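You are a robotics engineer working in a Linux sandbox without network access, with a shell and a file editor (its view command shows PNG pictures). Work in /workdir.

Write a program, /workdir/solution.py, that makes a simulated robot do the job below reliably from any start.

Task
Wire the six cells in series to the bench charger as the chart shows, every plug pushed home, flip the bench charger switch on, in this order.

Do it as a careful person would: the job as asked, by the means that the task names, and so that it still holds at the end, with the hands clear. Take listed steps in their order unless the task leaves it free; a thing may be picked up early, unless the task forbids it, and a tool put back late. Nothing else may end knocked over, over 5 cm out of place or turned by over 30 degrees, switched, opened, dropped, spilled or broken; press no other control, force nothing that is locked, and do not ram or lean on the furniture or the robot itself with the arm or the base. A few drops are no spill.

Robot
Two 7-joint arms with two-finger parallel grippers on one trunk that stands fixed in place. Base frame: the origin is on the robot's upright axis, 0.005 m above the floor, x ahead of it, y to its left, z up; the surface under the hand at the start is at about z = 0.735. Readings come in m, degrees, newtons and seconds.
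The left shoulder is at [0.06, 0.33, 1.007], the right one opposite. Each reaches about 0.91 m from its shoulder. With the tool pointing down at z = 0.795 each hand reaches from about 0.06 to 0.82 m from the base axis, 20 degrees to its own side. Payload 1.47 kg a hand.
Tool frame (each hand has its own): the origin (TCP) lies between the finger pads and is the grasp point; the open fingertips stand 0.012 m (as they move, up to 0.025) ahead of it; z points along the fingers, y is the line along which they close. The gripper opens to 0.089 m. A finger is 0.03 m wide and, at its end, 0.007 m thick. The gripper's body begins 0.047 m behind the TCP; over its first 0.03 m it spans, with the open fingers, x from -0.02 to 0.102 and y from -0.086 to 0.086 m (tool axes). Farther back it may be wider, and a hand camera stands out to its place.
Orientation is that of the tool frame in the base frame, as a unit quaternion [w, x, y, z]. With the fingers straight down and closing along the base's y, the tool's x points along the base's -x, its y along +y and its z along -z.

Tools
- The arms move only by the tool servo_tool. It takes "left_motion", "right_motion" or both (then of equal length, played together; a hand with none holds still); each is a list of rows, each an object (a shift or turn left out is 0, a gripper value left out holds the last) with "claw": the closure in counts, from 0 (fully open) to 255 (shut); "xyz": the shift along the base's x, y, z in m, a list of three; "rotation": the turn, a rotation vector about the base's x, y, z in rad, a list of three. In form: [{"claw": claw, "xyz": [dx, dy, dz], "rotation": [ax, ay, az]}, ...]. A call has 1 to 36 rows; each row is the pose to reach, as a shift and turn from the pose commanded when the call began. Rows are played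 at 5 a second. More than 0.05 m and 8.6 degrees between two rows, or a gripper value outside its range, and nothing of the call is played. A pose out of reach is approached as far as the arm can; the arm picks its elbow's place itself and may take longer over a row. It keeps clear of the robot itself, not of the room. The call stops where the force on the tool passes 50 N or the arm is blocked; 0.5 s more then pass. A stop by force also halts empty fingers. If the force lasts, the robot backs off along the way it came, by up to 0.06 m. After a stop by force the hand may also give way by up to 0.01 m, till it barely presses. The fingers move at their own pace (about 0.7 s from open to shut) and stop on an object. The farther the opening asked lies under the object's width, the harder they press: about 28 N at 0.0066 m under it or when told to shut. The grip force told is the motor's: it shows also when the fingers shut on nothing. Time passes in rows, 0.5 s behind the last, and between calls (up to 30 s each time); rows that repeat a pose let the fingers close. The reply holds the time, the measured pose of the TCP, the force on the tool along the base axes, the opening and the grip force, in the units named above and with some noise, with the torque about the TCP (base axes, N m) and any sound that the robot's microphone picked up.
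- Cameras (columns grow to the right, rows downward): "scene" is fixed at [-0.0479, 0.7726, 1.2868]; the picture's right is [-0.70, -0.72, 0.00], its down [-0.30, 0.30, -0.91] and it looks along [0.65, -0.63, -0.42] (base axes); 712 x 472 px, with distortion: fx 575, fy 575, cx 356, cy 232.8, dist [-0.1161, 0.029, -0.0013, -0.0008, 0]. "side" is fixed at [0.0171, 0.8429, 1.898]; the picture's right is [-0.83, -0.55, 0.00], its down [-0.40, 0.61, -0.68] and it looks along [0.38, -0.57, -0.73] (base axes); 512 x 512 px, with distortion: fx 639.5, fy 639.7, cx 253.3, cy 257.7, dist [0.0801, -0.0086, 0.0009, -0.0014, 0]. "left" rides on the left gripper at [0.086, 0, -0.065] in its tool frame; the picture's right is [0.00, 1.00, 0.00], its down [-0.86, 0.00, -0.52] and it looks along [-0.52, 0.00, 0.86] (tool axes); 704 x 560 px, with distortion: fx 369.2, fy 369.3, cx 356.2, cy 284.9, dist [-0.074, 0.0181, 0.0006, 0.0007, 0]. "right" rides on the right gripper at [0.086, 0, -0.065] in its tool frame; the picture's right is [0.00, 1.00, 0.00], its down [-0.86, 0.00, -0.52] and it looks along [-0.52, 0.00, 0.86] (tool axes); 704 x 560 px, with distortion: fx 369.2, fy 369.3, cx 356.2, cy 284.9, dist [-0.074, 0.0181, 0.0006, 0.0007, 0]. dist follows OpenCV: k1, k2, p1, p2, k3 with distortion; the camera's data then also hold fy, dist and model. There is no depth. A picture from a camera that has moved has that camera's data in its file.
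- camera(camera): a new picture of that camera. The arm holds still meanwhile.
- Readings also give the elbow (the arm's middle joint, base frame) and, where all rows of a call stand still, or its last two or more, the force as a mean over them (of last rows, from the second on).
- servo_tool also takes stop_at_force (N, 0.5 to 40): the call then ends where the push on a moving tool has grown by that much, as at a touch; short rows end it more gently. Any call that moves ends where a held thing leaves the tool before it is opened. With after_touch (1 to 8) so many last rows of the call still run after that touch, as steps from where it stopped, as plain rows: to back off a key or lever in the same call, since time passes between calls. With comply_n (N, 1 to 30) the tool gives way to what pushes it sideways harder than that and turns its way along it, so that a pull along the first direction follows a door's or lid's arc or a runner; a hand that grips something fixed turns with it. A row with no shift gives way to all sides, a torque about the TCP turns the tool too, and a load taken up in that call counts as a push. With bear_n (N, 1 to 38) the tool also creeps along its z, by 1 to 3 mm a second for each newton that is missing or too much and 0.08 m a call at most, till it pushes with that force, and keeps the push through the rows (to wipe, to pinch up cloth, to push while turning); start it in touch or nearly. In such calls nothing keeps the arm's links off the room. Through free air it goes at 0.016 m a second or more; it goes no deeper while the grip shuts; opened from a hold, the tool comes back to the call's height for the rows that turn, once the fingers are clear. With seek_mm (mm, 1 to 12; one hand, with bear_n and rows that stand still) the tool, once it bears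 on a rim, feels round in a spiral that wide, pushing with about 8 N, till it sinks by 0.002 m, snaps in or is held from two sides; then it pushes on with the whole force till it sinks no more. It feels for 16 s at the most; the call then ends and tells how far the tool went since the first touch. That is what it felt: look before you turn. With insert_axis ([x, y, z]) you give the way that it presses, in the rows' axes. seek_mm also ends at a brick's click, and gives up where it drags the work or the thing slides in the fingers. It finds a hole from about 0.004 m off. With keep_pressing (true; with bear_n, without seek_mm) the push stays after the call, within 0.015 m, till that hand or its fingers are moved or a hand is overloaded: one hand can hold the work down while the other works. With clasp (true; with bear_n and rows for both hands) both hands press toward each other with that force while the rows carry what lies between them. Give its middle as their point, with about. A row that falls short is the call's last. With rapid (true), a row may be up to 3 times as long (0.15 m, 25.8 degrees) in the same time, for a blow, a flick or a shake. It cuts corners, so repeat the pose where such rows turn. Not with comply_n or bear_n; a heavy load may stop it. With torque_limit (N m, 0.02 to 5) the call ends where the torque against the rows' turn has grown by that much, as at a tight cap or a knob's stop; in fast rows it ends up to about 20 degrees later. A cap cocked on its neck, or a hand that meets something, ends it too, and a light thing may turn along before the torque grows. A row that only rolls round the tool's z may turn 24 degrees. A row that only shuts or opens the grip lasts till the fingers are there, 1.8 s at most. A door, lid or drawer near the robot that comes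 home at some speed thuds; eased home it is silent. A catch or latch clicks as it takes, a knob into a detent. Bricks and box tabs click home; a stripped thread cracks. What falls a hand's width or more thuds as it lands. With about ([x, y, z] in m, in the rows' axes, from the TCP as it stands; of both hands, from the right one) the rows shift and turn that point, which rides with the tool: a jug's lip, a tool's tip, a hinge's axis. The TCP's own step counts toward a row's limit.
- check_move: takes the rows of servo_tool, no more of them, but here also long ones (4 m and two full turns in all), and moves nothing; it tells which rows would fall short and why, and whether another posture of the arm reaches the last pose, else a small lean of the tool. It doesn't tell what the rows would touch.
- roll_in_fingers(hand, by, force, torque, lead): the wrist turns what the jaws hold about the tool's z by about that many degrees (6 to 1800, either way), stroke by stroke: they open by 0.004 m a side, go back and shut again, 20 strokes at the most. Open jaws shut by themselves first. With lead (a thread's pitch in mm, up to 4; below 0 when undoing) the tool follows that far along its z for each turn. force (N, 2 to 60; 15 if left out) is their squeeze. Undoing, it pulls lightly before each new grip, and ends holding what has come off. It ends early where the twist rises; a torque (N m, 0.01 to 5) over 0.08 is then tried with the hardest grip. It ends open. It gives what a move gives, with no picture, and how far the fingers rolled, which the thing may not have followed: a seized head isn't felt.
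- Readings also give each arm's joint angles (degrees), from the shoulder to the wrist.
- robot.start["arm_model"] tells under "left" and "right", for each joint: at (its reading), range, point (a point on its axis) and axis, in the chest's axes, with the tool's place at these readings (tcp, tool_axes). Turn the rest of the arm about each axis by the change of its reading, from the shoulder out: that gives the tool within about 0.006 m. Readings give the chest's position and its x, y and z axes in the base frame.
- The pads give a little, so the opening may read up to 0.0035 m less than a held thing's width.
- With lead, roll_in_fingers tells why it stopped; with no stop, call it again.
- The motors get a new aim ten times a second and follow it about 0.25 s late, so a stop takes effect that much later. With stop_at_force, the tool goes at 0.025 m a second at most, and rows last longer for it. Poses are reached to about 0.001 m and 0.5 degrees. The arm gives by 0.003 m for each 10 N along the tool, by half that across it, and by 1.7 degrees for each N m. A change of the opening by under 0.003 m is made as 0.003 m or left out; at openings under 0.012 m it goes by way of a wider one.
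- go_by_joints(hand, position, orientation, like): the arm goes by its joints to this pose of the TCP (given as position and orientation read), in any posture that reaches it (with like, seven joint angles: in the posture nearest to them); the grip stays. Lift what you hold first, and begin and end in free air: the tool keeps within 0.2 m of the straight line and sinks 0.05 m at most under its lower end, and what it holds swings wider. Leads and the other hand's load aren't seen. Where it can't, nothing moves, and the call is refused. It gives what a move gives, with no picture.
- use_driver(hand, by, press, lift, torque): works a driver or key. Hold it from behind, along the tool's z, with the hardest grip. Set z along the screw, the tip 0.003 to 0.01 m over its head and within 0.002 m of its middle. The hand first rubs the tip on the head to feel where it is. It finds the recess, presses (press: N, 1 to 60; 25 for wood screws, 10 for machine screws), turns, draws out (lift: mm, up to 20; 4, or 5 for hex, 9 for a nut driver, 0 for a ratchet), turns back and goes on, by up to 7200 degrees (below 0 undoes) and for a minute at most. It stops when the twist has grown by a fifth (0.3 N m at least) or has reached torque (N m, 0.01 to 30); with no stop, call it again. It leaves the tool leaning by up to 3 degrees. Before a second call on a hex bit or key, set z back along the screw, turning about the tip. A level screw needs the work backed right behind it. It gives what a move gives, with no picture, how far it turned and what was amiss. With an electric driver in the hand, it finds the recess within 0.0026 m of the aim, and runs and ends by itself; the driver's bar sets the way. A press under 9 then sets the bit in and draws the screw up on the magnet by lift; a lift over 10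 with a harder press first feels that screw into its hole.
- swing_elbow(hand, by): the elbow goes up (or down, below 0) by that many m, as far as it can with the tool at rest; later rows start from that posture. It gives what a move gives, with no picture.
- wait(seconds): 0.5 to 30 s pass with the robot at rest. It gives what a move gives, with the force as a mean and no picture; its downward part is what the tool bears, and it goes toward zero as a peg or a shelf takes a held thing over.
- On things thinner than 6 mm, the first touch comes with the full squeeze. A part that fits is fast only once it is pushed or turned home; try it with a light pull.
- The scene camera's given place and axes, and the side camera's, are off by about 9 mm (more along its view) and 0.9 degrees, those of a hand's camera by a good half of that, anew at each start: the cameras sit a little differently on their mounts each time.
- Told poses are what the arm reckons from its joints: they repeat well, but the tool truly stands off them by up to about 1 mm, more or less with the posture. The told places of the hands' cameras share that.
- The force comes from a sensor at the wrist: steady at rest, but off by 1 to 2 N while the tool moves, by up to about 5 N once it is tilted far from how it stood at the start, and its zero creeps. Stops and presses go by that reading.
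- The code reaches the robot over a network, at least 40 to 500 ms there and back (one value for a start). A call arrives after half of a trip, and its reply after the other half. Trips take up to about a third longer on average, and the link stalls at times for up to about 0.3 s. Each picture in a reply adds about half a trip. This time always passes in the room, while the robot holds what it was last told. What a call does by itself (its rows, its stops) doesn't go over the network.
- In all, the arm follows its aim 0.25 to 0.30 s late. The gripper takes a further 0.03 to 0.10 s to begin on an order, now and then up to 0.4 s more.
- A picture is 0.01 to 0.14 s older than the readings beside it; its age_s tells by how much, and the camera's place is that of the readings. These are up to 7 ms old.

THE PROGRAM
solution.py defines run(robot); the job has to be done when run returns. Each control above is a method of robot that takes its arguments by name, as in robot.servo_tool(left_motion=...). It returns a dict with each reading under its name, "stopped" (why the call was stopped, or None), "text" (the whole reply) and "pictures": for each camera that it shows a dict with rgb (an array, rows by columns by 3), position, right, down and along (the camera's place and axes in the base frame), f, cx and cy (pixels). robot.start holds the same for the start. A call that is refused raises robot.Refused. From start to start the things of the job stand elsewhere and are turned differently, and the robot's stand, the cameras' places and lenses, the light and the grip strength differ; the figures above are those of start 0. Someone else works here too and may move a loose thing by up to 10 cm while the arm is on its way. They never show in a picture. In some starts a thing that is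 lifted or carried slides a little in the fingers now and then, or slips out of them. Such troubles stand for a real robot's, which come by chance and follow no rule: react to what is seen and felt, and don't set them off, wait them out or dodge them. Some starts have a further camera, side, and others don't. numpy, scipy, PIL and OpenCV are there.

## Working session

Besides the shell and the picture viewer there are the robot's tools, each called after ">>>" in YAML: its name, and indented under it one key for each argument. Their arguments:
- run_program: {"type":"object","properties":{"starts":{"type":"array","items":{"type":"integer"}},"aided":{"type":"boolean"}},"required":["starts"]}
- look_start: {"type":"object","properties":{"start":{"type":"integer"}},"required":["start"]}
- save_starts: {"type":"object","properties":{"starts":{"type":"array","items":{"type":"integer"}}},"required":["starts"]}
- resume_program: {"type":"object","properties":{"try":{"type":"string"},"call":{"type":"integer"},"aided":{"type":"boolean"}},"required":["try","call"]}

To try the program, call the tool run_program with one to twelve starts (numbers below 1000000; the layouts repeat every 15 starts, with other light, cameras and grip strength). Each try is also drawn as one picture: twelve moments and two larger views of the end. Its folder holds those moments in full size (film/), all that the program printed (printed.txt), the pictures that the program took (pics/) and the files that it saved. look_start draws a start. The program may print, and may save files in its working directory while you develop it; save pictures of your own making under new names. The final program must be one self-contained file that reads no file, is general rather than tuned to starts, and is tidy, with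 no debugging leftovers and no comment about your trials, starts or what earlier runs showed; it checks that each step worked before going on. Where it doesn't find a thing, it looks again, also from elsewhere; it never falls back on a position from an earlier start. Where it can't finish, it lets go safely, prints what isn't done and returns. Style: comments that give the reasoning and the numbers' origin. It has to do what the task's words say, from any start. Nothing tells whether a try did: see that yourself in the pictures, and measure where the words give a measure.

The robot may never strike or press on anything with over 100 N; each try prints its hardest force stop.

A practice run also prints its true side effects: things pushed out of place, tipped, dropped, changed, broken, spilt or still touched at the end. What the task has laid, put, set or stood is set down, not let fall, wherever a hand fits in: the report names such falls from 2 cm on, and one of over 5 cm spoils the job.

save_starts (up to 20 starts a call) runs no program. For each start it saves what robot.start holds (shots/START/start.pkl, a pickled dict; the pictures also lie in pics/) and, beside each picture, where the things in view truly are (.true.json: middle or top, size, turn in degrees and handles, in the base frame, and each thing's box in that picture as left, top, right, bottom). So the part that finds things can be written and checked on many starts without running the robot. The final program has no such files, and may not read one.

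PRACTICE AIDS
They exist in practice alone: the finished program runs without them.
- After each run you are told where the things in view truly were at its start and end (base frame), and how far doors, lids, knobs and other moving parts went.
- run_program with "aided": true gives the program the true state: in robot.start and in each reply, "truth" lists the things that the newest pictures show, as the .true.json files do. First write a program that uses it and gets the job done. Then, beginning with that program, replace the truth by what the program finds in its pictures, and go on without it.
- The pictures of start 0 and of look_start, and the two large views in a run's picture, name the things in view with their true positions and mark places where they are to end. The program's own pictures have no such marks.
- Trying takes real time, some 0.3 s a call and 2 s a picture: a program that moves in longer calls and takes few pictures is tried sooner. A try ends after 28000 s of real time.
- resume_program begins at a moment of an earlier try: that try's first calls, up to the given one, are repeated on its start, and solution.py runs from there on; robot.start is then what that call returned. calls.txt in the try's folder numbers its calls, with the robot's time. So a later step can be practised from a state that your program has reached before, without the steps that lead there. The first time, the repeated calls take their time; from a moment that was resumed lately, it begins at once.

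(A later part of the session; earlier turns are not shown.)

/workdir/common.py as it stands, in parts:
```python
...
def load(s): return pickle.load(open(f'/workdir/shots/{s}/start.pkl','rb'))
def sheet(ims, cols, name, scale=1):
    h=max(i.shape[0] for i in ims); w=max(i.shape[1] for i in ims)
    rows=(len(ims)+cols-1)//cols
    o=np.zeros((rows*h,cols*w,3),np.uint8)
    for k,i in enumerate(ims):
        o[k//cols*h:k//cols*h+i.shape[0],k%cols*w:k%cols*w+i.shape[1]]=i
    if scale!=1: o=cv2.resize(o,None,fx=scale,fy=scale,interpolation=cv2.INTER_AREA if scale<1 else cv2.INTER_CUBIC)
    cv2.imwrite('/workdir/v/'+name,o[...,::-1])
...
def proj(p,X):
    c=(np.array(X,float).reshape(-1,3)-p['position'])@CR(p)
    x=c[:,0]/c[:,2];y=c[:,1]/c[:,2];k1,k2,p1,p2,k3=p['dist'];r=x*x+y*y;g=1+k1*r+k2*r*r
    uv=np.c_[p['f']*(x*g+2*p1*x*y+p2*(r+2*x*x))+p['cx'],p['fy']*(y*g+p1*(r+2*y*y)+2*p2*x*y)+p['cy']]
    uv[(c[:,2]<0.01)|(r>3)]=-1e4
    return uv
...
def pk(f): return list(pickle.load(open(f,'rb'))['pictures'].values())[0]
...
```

View /workdir/v/a.png

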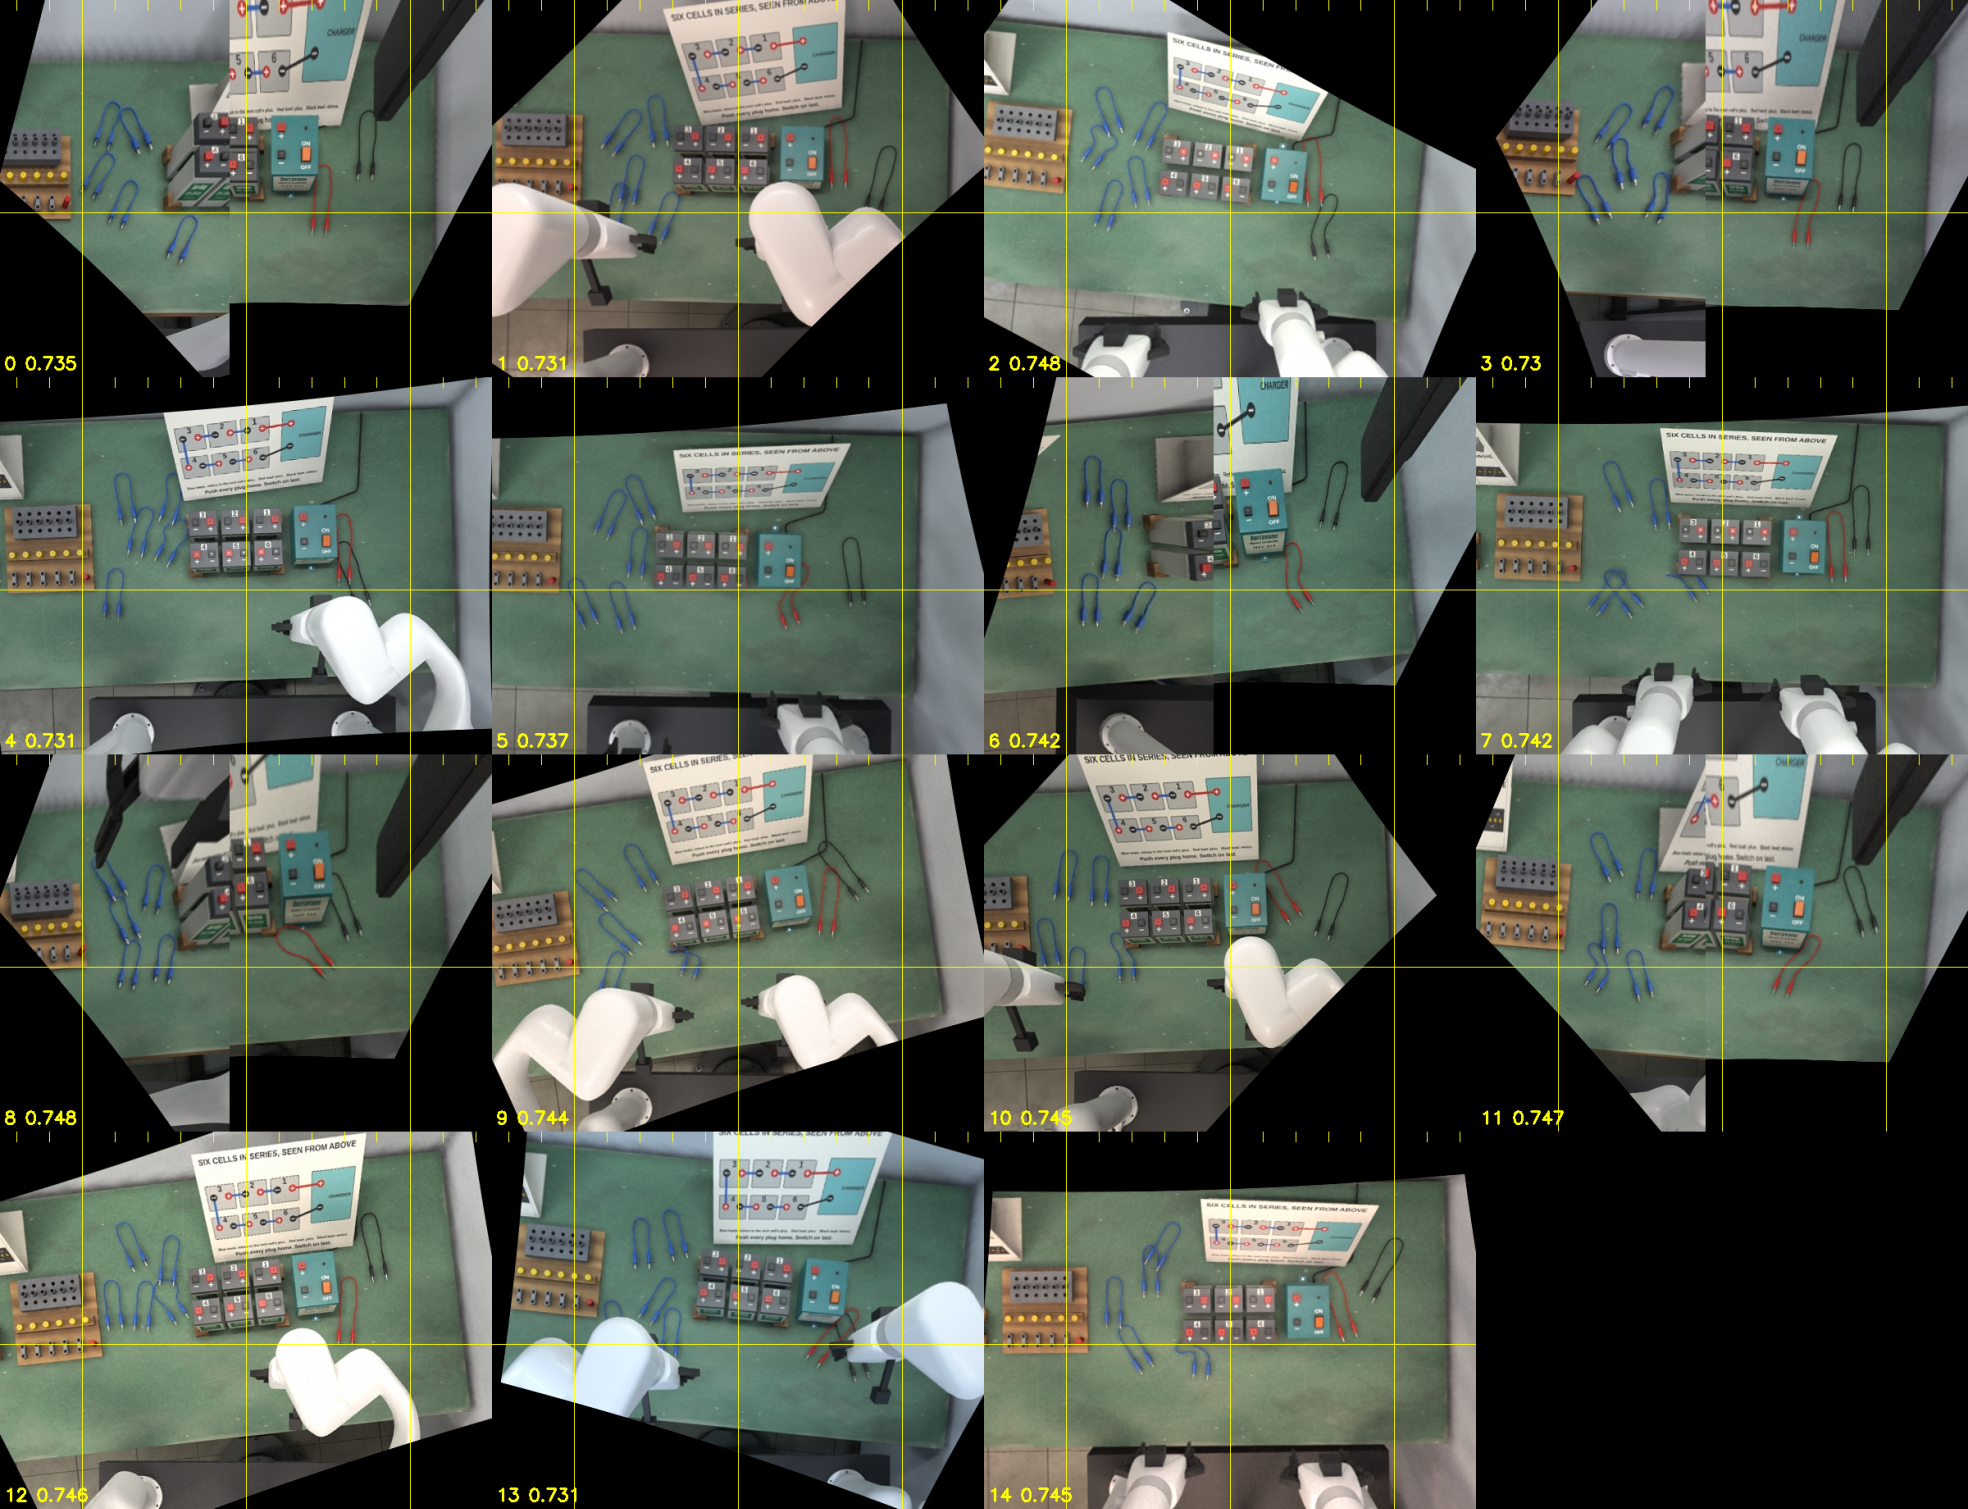

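```bash
cd /workdir; cat > lib0.py <<'E'
import numpy as np, cv2, pickle, time
from scipy.spatial.transform import Rotation as Rot
from scipy.optimize import least_squares
np.set_printoptions(precision=4,suppress=True,linewidth=200)
def quatR(q): return Rot.from_quat([q[1],q[2],q[3],q[0]]).as_matrix()
def Rz(d): return Rot.from_euler('z',d,degrees=True).as_matrix()
def Ry(d): return Rot.from_euler('y',d,degrees=True).as_matrix()
def Rx(d): return Rot.from_euler('x',d,degrees=True).as_matrix()
def att(head,tilt=0): return Rz(head)@Ry(-tilt)@np.diag([1.,-1,-1])
def hd(a): return np.array([np.cos(np.radians(a)),np.sin(np.radians(a)),0])
def claw(w): return int(np.clip(round(255*(1-w/0.089)),0,255))
def fk(m,q):
    R=np.eye(3);t=np.zeros(3)
    for a,p,d in zip(m['axis'],m['point'],np.radians(np.array(q)-m['at'])):
        r=cv2.Rodrigues(np.array(a)*d)[0]; t=t+R@(p-r@p); R=R@r
    return R@m['tcp']+t+[0,0,1.007],R@np.array(m['tool_axes']).T
def ik(m,h,p,R):
    sg=1 if h=='right' else -1
    d=np.array(p)-0.2*R[:,2]-m['point'][0]
    best=None
    for j7 in (0,-120,120):
        q0=np.array([sg*np.degrees(np.arctan2(d[1],d[0])),10,0,110,0,60-np.degrees(np.arccos(-R[2,2]))*1.3,j7])
        def f(q):
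            a,b=fk(m,q); return np.r_[(a-p)*1000,Rot.from_matrix(b@R.T).as_rotvec()*300,q[2]*0.03,q[4]*0.01]
        r=np.array(m['range']); s=least_squares(f,q0,bounds=(r[:,0]+3,r[:,1]-3))
        if best is None or s.cost<best.cost: best=s
    return best.x,best.cost
class Bot:
    def __init__(s,robot):
        s.r=robot; s.last=robot.start; s.n=0
        s.m=robot.start.get('arm_model')
    def pose(s,h): return np.array(s.last[h+'_position']),quatR(s.last[h+'_orientation'])
    def say(s,h,p,R,t):
        l=s.last
        print(h,'t',l['t'],'at',l[h+'_position'],'err',np.round((s.pose(h)[0]-p)*1000,1),'%.1f'%np.degrees(Rot.from_matrix(R@s.pose(h)[1].T).magnitude()),'F',l[h+'_force'],'op',l[h+'_opening'],l[h+'_finger_force'],np.round(l[h+'_joint angles']),l['stopped'],'%.1fs'%(time.time()-t))
        for x in l['text'].split('\n'):
            if not x.startswith(('left_','right_','chest','t:','stopped','truth')): print('   |',x[:300])
    def jump(s,h,p,R):
        t=time.time()
        q,c=ik(s.m[h],h,p,R); x,y,z,w=Rot.from_matrix(R).as_quat()
        try: s.last=s.r.go_by_joints(hand=h,position=list(map(float,p)),orientation=[w,x,y,z],like=q.tolist())
        except s.r.Refused as e: print('REFUSED',e); return s.move(h,p,R)
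        print('J',np.round(q),end=' '); s.say(h,p,R,t)
    def move(s,h,p=None,R=None,claw=None,**kw): return s.both({h:(p,R,claw)},**kw)
    def both(s,T,step=0.035,turn=7,hold=0,**kw):
        n=1;D={}
        for h,(p,R,c) in T.items():
            p0,R0=s.pose(h)
            p=p0 if p is None else np.array(p,float); R=R0 if R is None else R
            rv=Rot.from_matrix(R@R0.T).as_rotvec()
            n=int(max(n,np.ceil(np.linalg.norm(p-p0)/step),np.ceil(np.degrees(np.linalg.norm(rv))/turn)))
            D[h]=(p-p0,rv,c,p,R)
        n=min(n,36-hold); A={}
        for h,(d,rv,c,p,R) in D.items():
            rows=[]
            for i in list(range(1,n+1))+[n]*hold:
                r={'xyz':list(map(float,d*i/n)),'rotation':list(map(float,rv*i/n))}
                if c is not None: r['claw']=c
                rows.append(r)
            A[h+'_motion']=rows
        t=time.time()
        s.last=s.r.servo_tool(**A,**kw)
        for h in D: s.say(h,D[h][3],D[h][4],t)
        return s.last
    def wait(s,t): s.last=s.r.wait(seconds=t)
    def pic(s,c,name=None):
        r=s.r.camera(camera=c); r['state']={k:v for k,v in s.last.items() if k!='pictures'}
        s.n+=1
        pickle.dump(r,open('p%03d_%s.pkl'%(s.n,name or c),'wb'))
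        up=[t for t in r.get('truth',[]) if t['centre'][2]>0.76 and 'plug' in t['name']]
        print('pic',s.n,c,[(t['centre'],t.get('tilt')) for t in up])
        return sorted([np.array(t['centre']) for t in up],key=lambda c:c[2])
E
cat > e2.py <<'E'
def run(robot):
    b=Bot(robot); Z=np.array([0,0,1.])
    b.jump('right',[0.42,-0.25,1.05],att(20,20))
    b.jump('left',[0.40,0.18,0.95],att(-25))
    b.move('left',[0.40,0.18,0.78],claw=claw(0.028))
    b.move('left',[0.40,0.18,0.762])
    b.move('left',claw=255)
    b.move('left',[0.40,0.18,1.12])
    b.move('left',[0.40,0.08,1.14],att(-60))
    R=att(50,60)
    b.jump('right',np.array([0.44,0.01,0.91])-0.08*hd(50),R)
    b.wait(4)
    c=b.pic('right')[0]; b.pic('left')
    b.wait(4)
    c=b.pic('right')[0]
    g=c+0.018*Z-0.008*R[:,2]
    b.move('right',g-0.03*hd(50),R,claw=claw(0.04))
    b.pic('right')
    b.move('right',g,R)
    b.pic('right');b.pic('scene')
    b.move('right',claw=255)
    b.pic('right');b.pic('left')
    b.move('left',g+[0.0,0.15,0.1],att(-50),step=0.025)
    b.move('left',g+[0.02,0.15,0.0],att(-50))
    b.pic('left');b.pic('scene')
    b.move('left',claw=claw(0.04))
    b.move('left',g+[0.0,0.25,0.06],att(-40))
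    b.pic('scene')
    b.move('right',[0.40,-0.06,1.10],att(60,0))
    R=att(-50,60)
    b.jump('left',np.array([0.44,0.01,0.91])-0.08*hd(-50),R)
    b.wait(5)
    c=b.pic('left')[0]; b.pic('scene')
    g=c+0.018*Z-0.008*R[:,2]
    b.move('left',g-0.03*hd(-50),R,claw=claw(0.04))
    b.move('left',g,R)
    b.pic('left')
    b.move('left',claw=255)
    b.pic('left');b.pic('right')
    b.move('right',g+[0,-0.11,0.1],att(50,30))
    b.move('right',g+[0,-0.13,0.0],att(45,60))
    b.pic('left');b.pic('right');b.pic('scene')
    b.both({'left':([0.64,0.175,0.89],att(-15,60),None),'right':([0.64,0.05,0.91],att(35,60),None)})
    b.pic('left');b.pic('right');b.pic('scene')
E
cat lib0.py e2.py > solution.py
```

```text
(no output)
```

>>> run_program:
  starts: [0]
  aided: true

```text
start 0: the program crashed; ended at 62 s after 32 calls; force stops 0; side effects: none; picture: runs/004_start0/film.png
truly, at the start (base frame, m): blue lead middle [0.474, 0.168, 0.738]; blue plug middle [0.409, 0.222, 0.741], turned -115.0 degrees; blue plug middle [0.391, 0.184, 0.741], turned -115.0 degrees; blue lead middle [0.584, 0.35, 0.738]; blue plug middle [0.517, 0.402, 0.741], turned -113.0 degrees; blue plug middle [0.501, 0.363, 0.741], turned -113.0 degrees; blue lead middle [0.672, 0.424, 0.738]; blue plug middle [0.612, 0.484, 0.741], turned -120.0 degrees; blue plug middle [0.591, 0.447, 0.741], turned -120.0 degrees; blue lead middle [0.816, 0.338, 0.738]; blue plug middle [0.732, 0.326, 0.741], turned -67.0 degrees; blue plug middle [0.748, 0.288, 0.741], turned -67.0 degrees; blue lead middle [0.833, 0.4, 0.738]; blue plug middle [0.763, 0.444, 0.741], turned -109.0 degrees; blue plug middle [0.748, 0.405, 0.741], turned -105.0 degrees; red lead middle [0.566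, -0.226, 0.737]
truly, at the end (base frame, m): blue lead middle [0.523, 0.058, 0.746]; blue plug middle [0.535, 0.136, 0.742], turned -22.0 degrees; blue plug middle [0.492, 0.123, 0.741], turned 48.0 degrees; blue lead middle [0.584, 0.35, 0.738]; blue plug middle [0.517, 0.402, 0.741], turned -113.0 degrees; blue plug middle [0.501, 0.363, 0.741], turned -113.0 degrees; blue lead middle [0.672, 0.424, 0.738]; blue plug middle [0.612, 0.484, 0.741], turned -120.0 degrees; blue plug middle [0.591, 0.447, 0.741], turned -120.0 degrees; blue lead middle [0.816, 0.338, 0.738]; blue plug middle [0.732, 0.326, 0.741], turned -67.0 degrees; blue plug middle [0.748, 0.288, 0.741], turned -67.0 degrees; blue lead middle [0.833, 0.4, 0.738]; blue plug middle [0.763, 0.444, 0.741], turned -109.0 degrees; blue plug middle [0.748, 0.405, 0.741], turned -105.0 degrees; red lead middle [0.566, -0.226, 0.737]
95, 0.089, 1.119], 90)]
right t 35.7 at [0.4388, 0.0283, 0.9261] err [0.3 0.6 0.1] 0.4 F [1.1, 0.0, -1.7] op 0.0403 0.0 [ 29.   9.   7. 153. -18. -42.   5.] None 2.1s
   | right joints allow a turn about the tool's z of: [300.0, -190.0]
pic 5 right [([0.452, 0.05, 0.898], 7), ([0.395, 0.089, 1.119], 90)]
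pic 6 scene [([0.455, 0.053, 0.899], 8), ([0.395, 0.089, 1.119], 90)]
right t 38.3 at [0.4388, 0.0277, 0.926] err [ 0.  -0.6 -0.1] 0.1 F [1.0, -0.3, -1.5] op 0.0 20.7 [ 29.   9.   7. 154. -18. -42.   5.] None 4.0s
   | right joints allow a turn about the tool's z of: [300.0, -190.0]
pic 7 right [([0.46, 0.055, 0.898], 9), ([0.395, 0.089, 1.119], 90)]
pic 8 left [([0.46, 0.055, 0.898], 9), ([0.395, 0.089, 1.119], 90)]
left t 41.8 at [0.4392, 0.1777, 1.0253] err [ 0.7  0.  -0.7] 0.5 F [0.2, 0.3, 0.0] op 0.012 27.5 [ 24. -13.  -2. 121.  -0.  72. -28.] None 6.9s
   | left joints allow a turn about the tool's z of: [150.0, -210.0]
left t 43.3 at [0.4584, 0.178, 0.9263] err [-0.1  0.3  0.3] 0.2 F [0.3, -0.1, -0.3] op 0.012 27.9 [ 23.  -6.  -2. 130.   0.  55. -29.] None 4.7s
   | left joints allow a turn about the tool's z of: [140.0, -200.0]
pic 9 left [([0.451, 0.185, 0.905], 90)]
pic 10 scene [([0.452, 0.185, 0.905], 90)]
left t 45.9 at [0.4581, 0.1778, 0.9263] err [-0.3 -0.2  0. ] 0.2 F [0.2, 0.1, -0.1] op 0.0397 0.0 [ 23.  -5.  -2. 130.   0.  56. -29.] None 3.1s
   | left joints allow a turn about the tool's z of: [140.0, -200.0]
   | heard: thud
left t 47.6 at [0.4378, 0.2777, 0.9861] err [-0.7  0.   0.1] 0.2 F [0.0, 0.1, -0.6] op 0.0397 0.0 [ 19. -18. -10. 132.  -3.  66. -29.] None 1.5s
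   | left joints allow a turn about the tool's z of: [200.0, -210.0]
pic 11 scene []
right t 52.0 at [0.4, -0.0603, 1.1001] err [ 0.  -0.3  0.1] 0.2 F [-0.1, 0.6, -0.3] op 0.0 21.1 [104. -17. -55. 104. -14.  86. -10.] None 3.9s
   | right joints allow a turn about the tool's z of: [190.0, -210.0]
J [ 20.   2.   0. 171. -32. -54.   4.] left t 55.6 at [0.3885, 0.0711, 0.9095] err [-0.1 -0.2 -0.5] 0.3 F [-0.1, 0.7, 1.0] op 0.0397 0.0 [ 25.   2.  -5. 171. -32. -54.   4.] None 3.5s
pic 12 left []
Traceback (most recent call last):
  File "solution.py", line 105, in run
    c=b.pic('left')[0]; b.pic('scene')
      ~~~~~~~~~~~~~^^^
IndexError: list index out of range
```

```bash
cd /workdir; cat > show.py <<'E'
import sys,glob
from common import *
d=sorted(glob.glob(f'runs/{sys.argv[1]}*'))[-1]
ks=[int(k) for k in sys.argv[2].split(',')]
cols=int(sys.argv[3]) if len(sys.argv)>3 else 3
sc=float(sys.argv[4]) if len(sys.argv)>4 else 0.75
I=[]
for k in ks:
    i=pk(glob.glob(f'{d}/p{k:03d}_*.pkl')[0])['rgb'].copy(); cv2.putText(i,str(k),(5,25),0,0.8,(255,255,0),2); I.append(i)
sheet(I,cols,'a.png',sc)
E
grep -v "joints allow" runs/004_start0/printed.txt | head -16; python3 show.py 004 1,2,4,5,6,7
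```

```text
J [ 11. -38.  -0. 143.   3.  55. -10.] right t 3.6 at [0.42, -0.2499, 1.0499] err [ 0.   0.1 -0.1] 0.2 F [0.6, -0.4, 0.0] op 0.0888 0.1 [ 11. -38.  -0. 143.   3.  55. -10.] None 3.2s
J [ 24. -18.  -0. 138.   0.  60.  -1.] left t 7.5 at [0.3998, 0.1793, 0.9498] err [-0.2 -0.7 -0.2] 0.3 F [0.2, -0.3, 0.0] op 0.0888 0.1 [ 24. -18.  -0. 138.   0.  60.  -1.] None 3.6s
left t 9.5 at [0.4001, 0.1804, 0.7802] err [0.1 0.4 0.2] 0.4 F [0.0, -0.1, 0.0] op 0.0279 0.1 [ 24.   4.   0. 149.   0.  27.  -2.] None 1.8s
left t 10.7 at [0.4001, 0.1796, 0.7624] err [ 0.1 -0.4  0.4] 0.0 F [0.0, 0.1, 0.3] op 0.0279 0.0 [ 24.   7.   0. 150.   0.  24.  -2.] None 0.8s
left t 12.2 at [0.3997, 0.18, 0.7623] err [-0.4  0.4 -0.1] 0.0 F [-0.1, -0.2, 0.4] op 0.012 27.6 [ 24.   7.   0. 150.   0.  24.  -2.] None 1.6s
left t 15.4 at [0.3996, 0.1804, 1.1192] err [-0.4  0.4 -0.8] 0.2 F [-0.2, -0.2, 0.0] op 0.012 27.5 [ 22. -20.   1. 112.   0.  88.  -2.] None 6.7s
left t 17.3 at [0.4004, 0.0797, 1.1409] err [ 0.4 -0.3  0.9] 0.5 F [-0.1, 0.1, -0.1] op 0.012 27.7 [ 30. -10.   6.  99.   1.  90. -24.] None 5.1s
J [ 26.   3.   0. 169. -26. -53.   4.] right t 20.7 at [0.3885, -0.0511, 0.9099] err [-0.1  0.2 -0.1] 0.1 F [1.2, 0.2, -1.3] op 0.0888 0.0 [ 24.   3.   2. 170. -26. -53.   4.] None 8.9s
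pic 1 right [([0.443, 0.033, 0.904], 9), ([0.395, 0.089, 1.119], 90)]
pic 2 left [([0.443, 0.033, 0.904], 9), ([0.395, 0.089, 1.119], 90)]
pic 3 right [([0.443, 0.033, 0.904], 9), ([0.395, 0.089, 1.119], 90)]
right t 34.0 at [0.4188, 0.0046, 0.9263] err [-0.5 -0.1  0.3] 0.2 F [1.1, -0.1, -1.6] op 0.0403 0.1 [ 28.   6.   6. 159. -19. -46.   5.] None 3.0s
pic 4 right [([0.443, 0.033, 0.904], 9), ([0.395, 0.089, 1.119], 90)]
right t 35.7 at [0.4388, 0.0283, 0.9261] err [0.3 0.6 0.1] 0.4 F [1.1, 0.0, -1.7] op 0.0403 0.0 [ 29.   9.   7. 153. -18. -42.   5.] None 2.1s
pic 5 right [([0.452, 0.05, 0.898], 7), ([0.395, 0.089, 1.119], 90)]
pic 6 scene [([0.455, 0.053, 0.899], 8), ([0.395, 0.089, 1.119], 90)]
```

View /workdir/v/a.png

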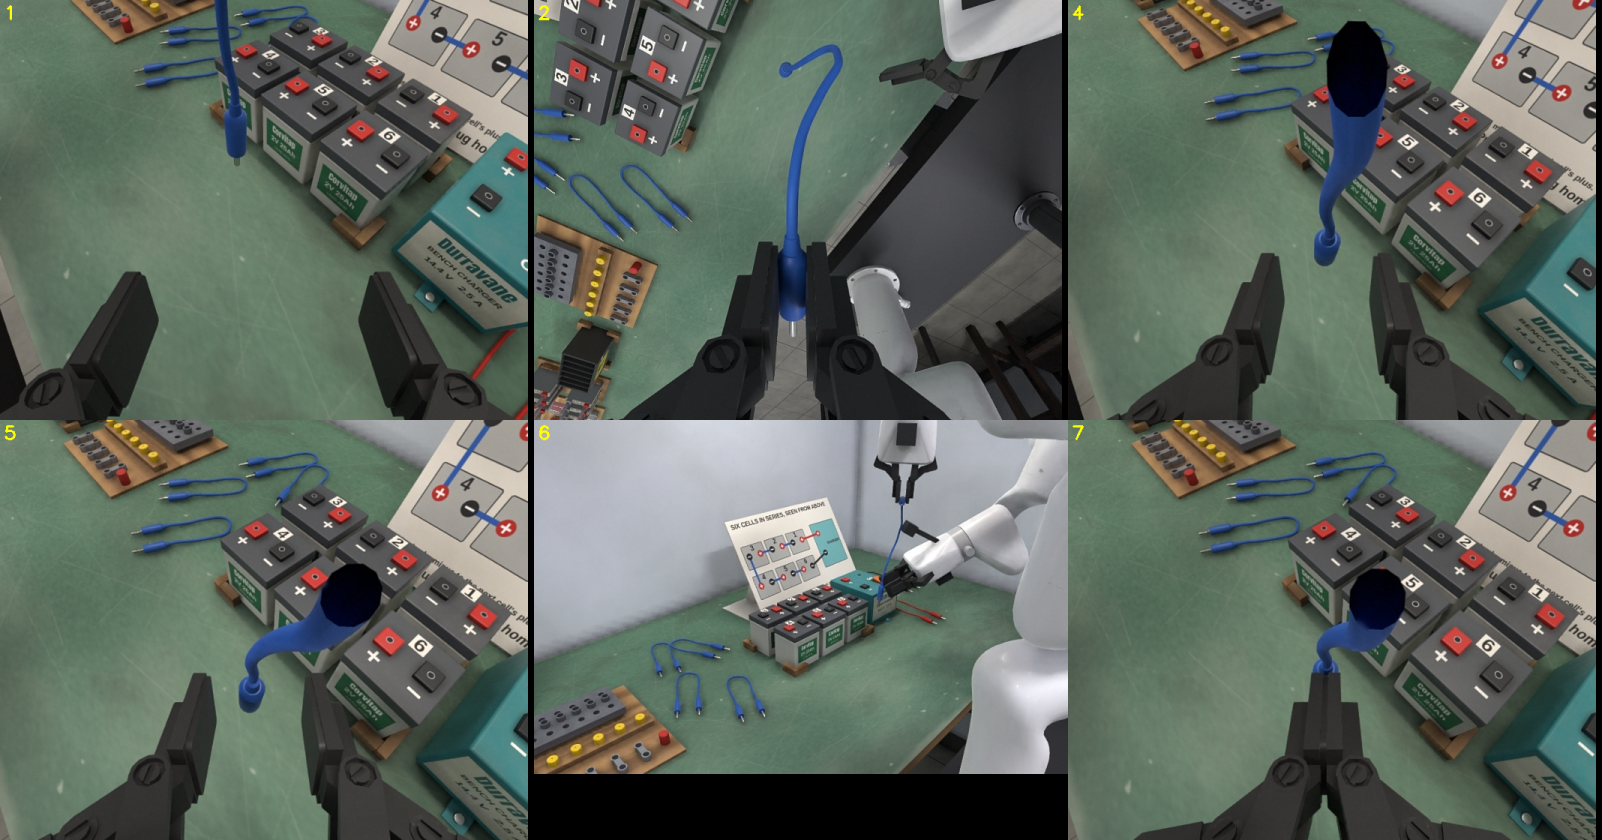

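```bash
cd /workdir; cat > kin.py <<'E'
from lib0 import *
from common import load
M=load(0)['arm_model']
def chain(m,q):
    R=np.eye(3);t=np.zeros(3);P=[]
    for a,p,d in zip(m['axis'],m['point'],np.radians(np.array(q)-m['at'])):
        P.append(R@p+t+[0,0,1.007])
        r=cv2.Rodrigues(np.array(a)*d)[0]; t=t+R@(p-r@p); R=R@r
    return np.array(P)
def swivel(m,q):
    P=chain(m,q);a=P[5]-P[0];a/=np.linalg.norm(a);l=np.cross([0,0,1],a);l/=np.linalg.norm(l);u=np.cross(a,l);e=P[3]-P[0]
    return np.degrees(np.arctan2(e@l,e@u))
def iks(h,p,R,sw):
    m=M[h];sg=1 if h=='right' else -1
    d=np.array(p)-0.2*R[:,2]-m['point'][0]
    q=np.array([sg*np.degrees(np.arctan2(d[1],d[0])),10,0,110,0,40,180])
    for s in np.linspace(0,sw,4):
        def f(q):
            a,b=fk(m,q); return np.r_[(a-p)*1000,Rot.from_matrix(b@R.T).as_rotvec()*300,swivel(m,q)-s]
        r=least_squares(f,q);q=r.x
    return q,r.cost
def low(head,t): return Rz(head)@Ry(-t)@np.diag([-1.,1,-1])
if __name__=='__main__':
  for h,p,hs in [('right',(0.67,-0.09,0.865),(0,15,60)),('right',(0.58,-0.12,0.865),(0,15,60)),('right',(0.58,0.215,0.865),(10,25,70)),('right',(0.42,0.05,0.88),(10,30,80)),('right',(0.42,0.05,1.0),(10,30,80)),('right',(0.42,-0.02,0.95),(10,30,80)),
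               ('left',(0.67,0.215,0.865),(10,-30,-70)),('left',(0.56,0.2,0.865),(10,-30,-60)),('left',(0.58,-0.01,0.865),(0,-30,-65)),('left',(0.42,0.0,0.95),(-10,-65,-80))]:
    for a in hs:
        print(h,p,a,' | '.join('%d:%s%s'%(sw,np.round(q[3:]).astype(int),'!' if c>1 else '') for sw in (-20,0,20) for q,c in [iks(h,np.array(p),low(a,33),sw)]))
E
python3 kin.py; python3 - <<'E'
import sys; sys.path.insert(0,'/workdir')
from common import *
a=pk('/workdir/runs/004_start0/p006_scene.pkl'); r=pickle.load(open('/workdir/runs/004_start0/p006_scene.pkl','rb'))
from lib0 import quatR
p=np.array(r['state']['right_position']);R=quatR(r['state']['right_orientation'])
zs=np.arange(-0.33,0.05,0.0004);xs=np.arange(0.14,-0.12,-0.0004)
X,Z=np.meshgrid(xs,zs,indexing='ij')
uv=proj(a,p+X.reshape(-1,1)*R[:,0]+Z.reshape(-1,1)*R[:,2]).reshape(*X.shape,2).astype(np.float32)
o=cv2.remap(a['rgb'],uv[...,0],uv[...,1],cv2.INTER_CUBIC)
p=np.array(r['state']['left_position']);R=quatR(r['state']['left_orientation'])
uv=proj(a,p+X.reshape(-1,1)*R[:,1]+Z.reshape(-1,1)*R[:,2]).reshape(*X.shape,2).astype(np.float32)
o2=cv2.remap(a['rgb'],uv[...,0],uv[...,1],cv2.INTER_CUBIC)
for im in (o,o2):
  for x in np.arange(-0.12,0.14,0.02):
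    for z in np.arange(-0.32,0.05,0.02): cv2.circle(im,(int((z+0.33)/0.0004),int((0.14-x)/0.0004)),3 if abs(x)<1e-6 and abs(z*10-round(z*10))<1e-6 else 1,(255,0,0),-1)
sheet([np.hstack([o,o2[:,450:]])],1,'a.png')
E
```

```text
right (0.67, -0.09, 0.865) 0 -20:[105 -69  31 254] | 0:[108 -42  17 239] | 20:[111  16  12 197]
right (0.67, -0.09, 0.865) 15 -20:[108 -64  21 234] | 0:[113 -21   8 205] | 20:[110  49  14 153]
right (0.67, -0.09, 0.865) 60 -20:[106  10  22 124] | 0:[103  46  31 101] | 20:[100  68  44  91]
right (0.58, -0.12, 0.865) 0 -20:[125 -79  29 265] | 0:[128 -57  13 254] | 20:[132  22   5 193]
right (0.58, -0.12, 0.865) 15 -20:[127 -78  18 248] | 0:[132 -41   2 223] | 20:[129  66   9 139]
right (0.58, -0.12, 0.865) 60 -20:[128  15  15 119] | 0:[124  56  26  91] | 20:[122  75  41  81]
right (0.58, 0.215, 0.865) 10 -20:[ 72 -59  47 254] | 0:[ 74 -35  38 245] | 20:[ 76  -5  33 229]
right (0.58, 0.215, 0.865) 25 -20:[ 78 -56  36 239] | 0:[ 81 -28  26 225] | 20:[ 82  10  24 202]
right (0.58, 0.215, 0.865) 70 -20:[ 81  -7  25 153] | 0:[ 80  30  28 131] | 20:[ 77  57  37 119]
right (0.42, 0.05, 0.88) 10 -20:[130 -75  41 278] | 0:[132 -56  25 268] | 20:[137 -13  14 238]
right (0.42, 0.05, 0.88) 30 -20:[134 -79  25 260] | 0:[137 -54   9 245] | 20:[139  41   6 171]
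right (0.42, 0.05, 0.88) 80 -20:[138   9  11 129] | 0:[133  56  22  95] | 20:[131  76  39  85]
right (0.42, 0.05, 1.0) 10 -20:[125 -57  51 260] | 0:[127 -36  39 247] | 20:[129  -6  32 226]
right (0.42, 0.05, 1.0) 30 -20:[131 -52  36 236] | 0:[133 -23  26 217] | 20:[134  17  24 187]
right (0.42, 0.05, 1.0) 80 -20:[130   4  31 139] | 0:[128  35  37 117] | 20:[126  57  49 103]
right (0.42, -0.02, 0.95) 10 -20:[139 -64  42 262] | 0:[142 -42  28 248] | 20:[145  -3  21 220]
right (0.42, -0.02, 0.95) 30 -20:[144 -59  26 236] | 0:[148 -23  14 211] | 20:[147  33  16 170]
right (0.42, -0.02, 0.95) 80 -20:[142  11  26 125] | 0:[139  43  35 101] | 20:[137  63  49  89]
left (0.67, 0.215, 0.865) 10 -20:[119  21   9 192] | 0:[116 -47  15 243] | 20:[113 -73  29 257]
left (0.67, 0.215, 0.865) -30 -20:[113  73  28 104] | 0:[117  46  14 119] | 20:[119 -24   9 172]
left (0.67, 0.215, 0.865) -70 -20:[100  64  58  73] | 0:[102  45  45  82] | 20:[104  18  37  98]
left (0.56, 0.2, 0.865) 10 -20:[142  14   3 203] | 0:[136 -63  14 262] | 20:[134 -82  31 271]
left (0.56, 0.2, 0.865) -30 -20:[135  83  24  97] | 0:[138  62   7 109] | 20:[139 -54   4 201]
left (0.56, 0.2, 0.865) -60 -20:[129  74  46  73] | 0:[131  56  31  82] | 20:[135  22  18 106]
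left (0.58, -0.01, 0.865) 0 -20:[116  -6  15 228] | 0:[113 -50  24 258] | 20:[110 -72  39 269]
left (0.58, -0.01, 0.865) -30 -20:[116  60  14 139] | 0:[121 -14   4 196] | 20:[115 -67  17 233]
left (0.58, -0.01, 0.865) -65 -20:[111  72  38  92] | 0:[113  50  23 103] | 20:[117   4  14 135]
left (0.42, 0.0, 0.95) -10 -20:[141  -4  22 223] | 0:[139 -42  29 250] | 20:[136 -64  43 264]
left (0.42, 0.0, 0.95) -65 -20:[139  63  35 107] | 0:[142  37  21 125] | 20:[144 -10  17 159]
left (0.42, 0.0, 0.95) -80 -20:[135  63  47  91] | 0:[137  43  33 104] | 20:[140   9  25 128]
```

View /workdir/v/a.png

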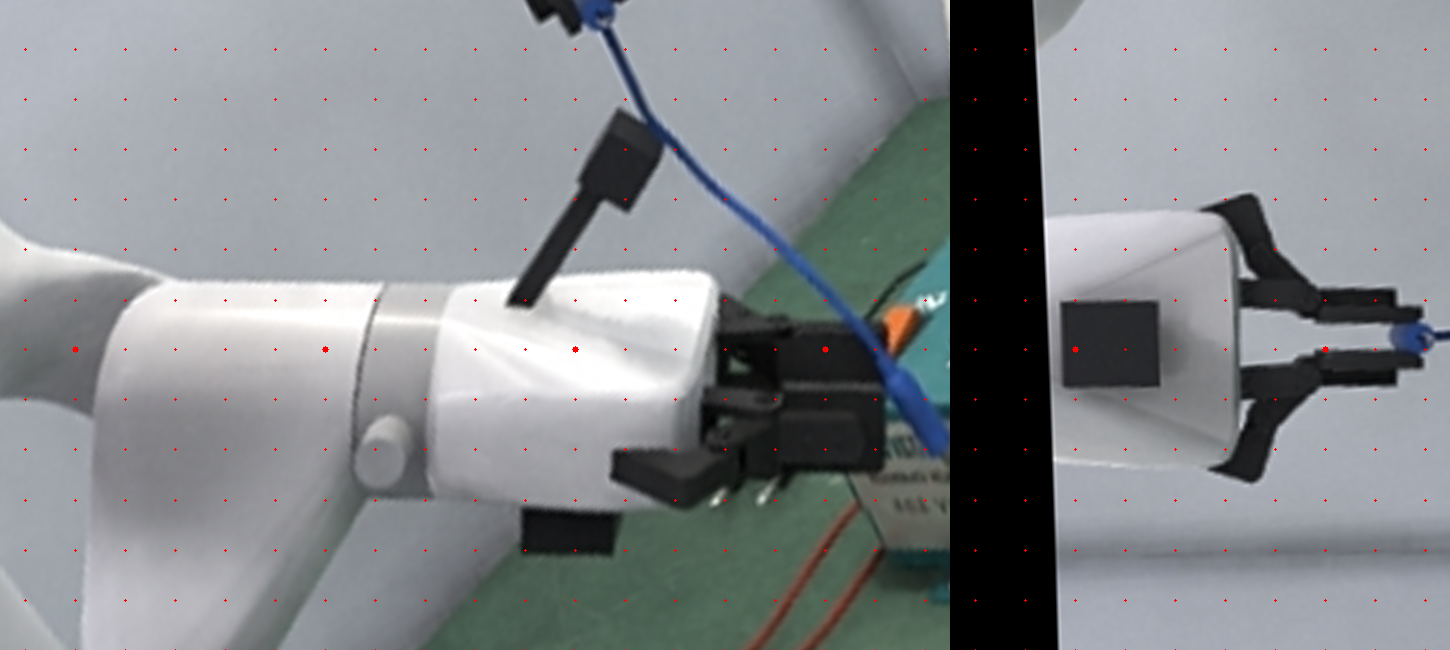

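```bash
cd /workdir; python3 - <<'E'
from common import *
ims=[]
for f,c,az in (('p005_left',[0.391,0.184,0.741],155),('p006_left',[0.391,0.184,0.741],155),('p004_right',[0.46,-0.197,0.741],180),('p003_right',[0.62,-0.345,0.741],180)):
    a=pk(f'runs/003_start0/{f}.pkl')
    d=np.array([np.cos(np.radians(az)),np.sin(np.radians(az)),0]);n=np.cross([0,0,1],d)
    ss=np.arange(-0.05,0.04,0.0001);ts=np.arange(-0.015,0.015,0.0001)
    T,S=np.meshgrid(ts,ss,indexing='ij')
    uv=proj(a,c+S.reshape(-1,1)*d+T.reshape(-1,1)*n).reshape(*S.shape,2).astype(np.float32)
    o=cv2.remap(a['rgb'],uv[...,0],uv[...,1],cv2.INTER_CUBIC)
    for k in range(0,900,10): cv2.line(o,(k,0),(k,20 if k%100==0 else 12 if k%50==0 else 6),(255,255,0),1)
    ims.append(o)
sheet(ims,2,'a.png')
E
```

```text
(no output)
```

View /workdir/v/a.png

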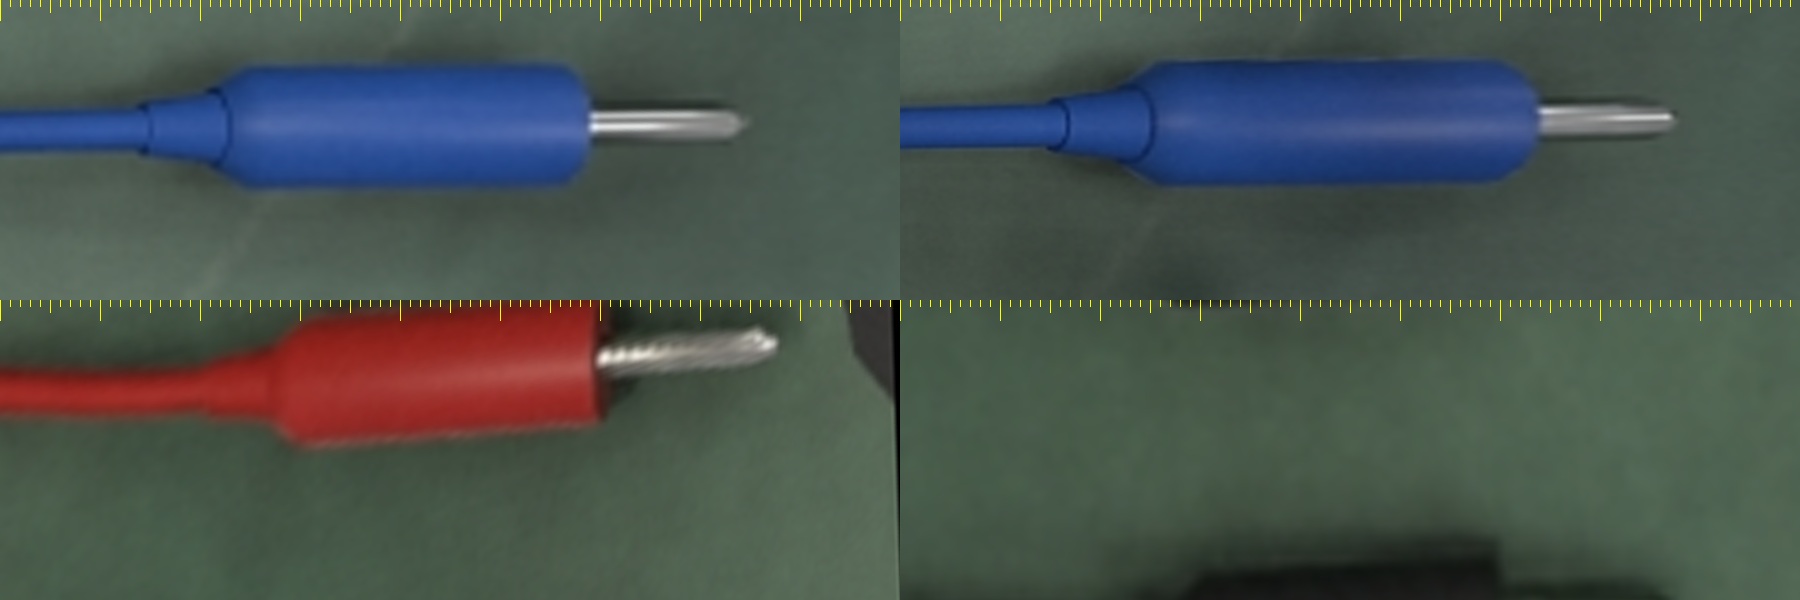

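```bash
cd /workdir; python3 - <<'E'
s=open('lib0.py').read()
s=s.replace("def hd(a)","def low(head,t): return Rz(head)@Ry(-t)@np.diag([-1.,1,-1])\ndef hd(a)").replace("'stopped','truth'))","'stopped','truth','left joints','right joints'))")
open('lib0.py','w').write(s)
E
cat > e3.py <<'E'
def run(robot):
    b=Bot(robot); Z=np.array([0,0,1.]); F=np.array([0.013,0,0.031])
    b.jump('right',[0.42,-0.2,1.05],low(0,20))
    b.jump('left',[0.40,0.18,0.95],att(-25))
    b.move('left',[0.40,0.18,0.762],claw=claw(0.028))
    b.move('left',claw=255)
    b.move('left',[0.40,0.18,1.0])
    R=low(5,40)
    b.both({'left':([0.46,0.06,1.17],att(-60),None),'right':([0.44,0.0,0.98],R,claw(0.04))})
    b.wait(3)
    c=b.pic('right')[0]; b.pic('left')
    g=c-0.011*Z-R@F
    b.move('right',g-0.03*hd(5),R)
    b.pic('right')
    b.move('right',g,R)
    b.pic('right');b.pic('scene')
    b.move('right',claw=255)
    b.pic('right')
    b.move('left',g+[0.07,0.15,0.1],att(-70),step=0.025)
    b.move('left',g+[0.09,0.15,0.0],att(-70))
    b.pic('left');b.pic('scene')
    b.move('left',claw=claw(0.04))
    b.move('left',g+[0.05,0.28,0.06],att(-20))
    b.pic('scene')
    b.move('right',[0.42,0.0,1.10],low(15,0))
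    R=low(-65,40)
    b.jump('left',np.array([0.52,0.04,0.95])-0.10*hd(-65),R)
    b.wait(2)
    c=b.pic('left')[0]; b.pic('scene')
    g=c-0.011*Z-R@F
    b.move('left',g-0.03*hd(-65),R)
    b.move('left',g,R)
    b.pic('left')
    b.move('left',claw=255)
    b.pic('left');b.pic('right')
    b.both({'left':([0.55,0.08,0.95],low(-60,40),None),'right':([0.48,-0.02,0.95],low(5,40),None)})
    b.pic('left');b.pic('right');b.pic('scene')
    b.both({'left':([0.68,0.16,0.92],low(-60,40),None),'right':([0.66,0.032,0.895],low(5,40),None)})
    b.pic('left');b.pic('right');b.pic('scene')
E
cat lib0.py e3.py > solution.py
```

```text
(no output)
```

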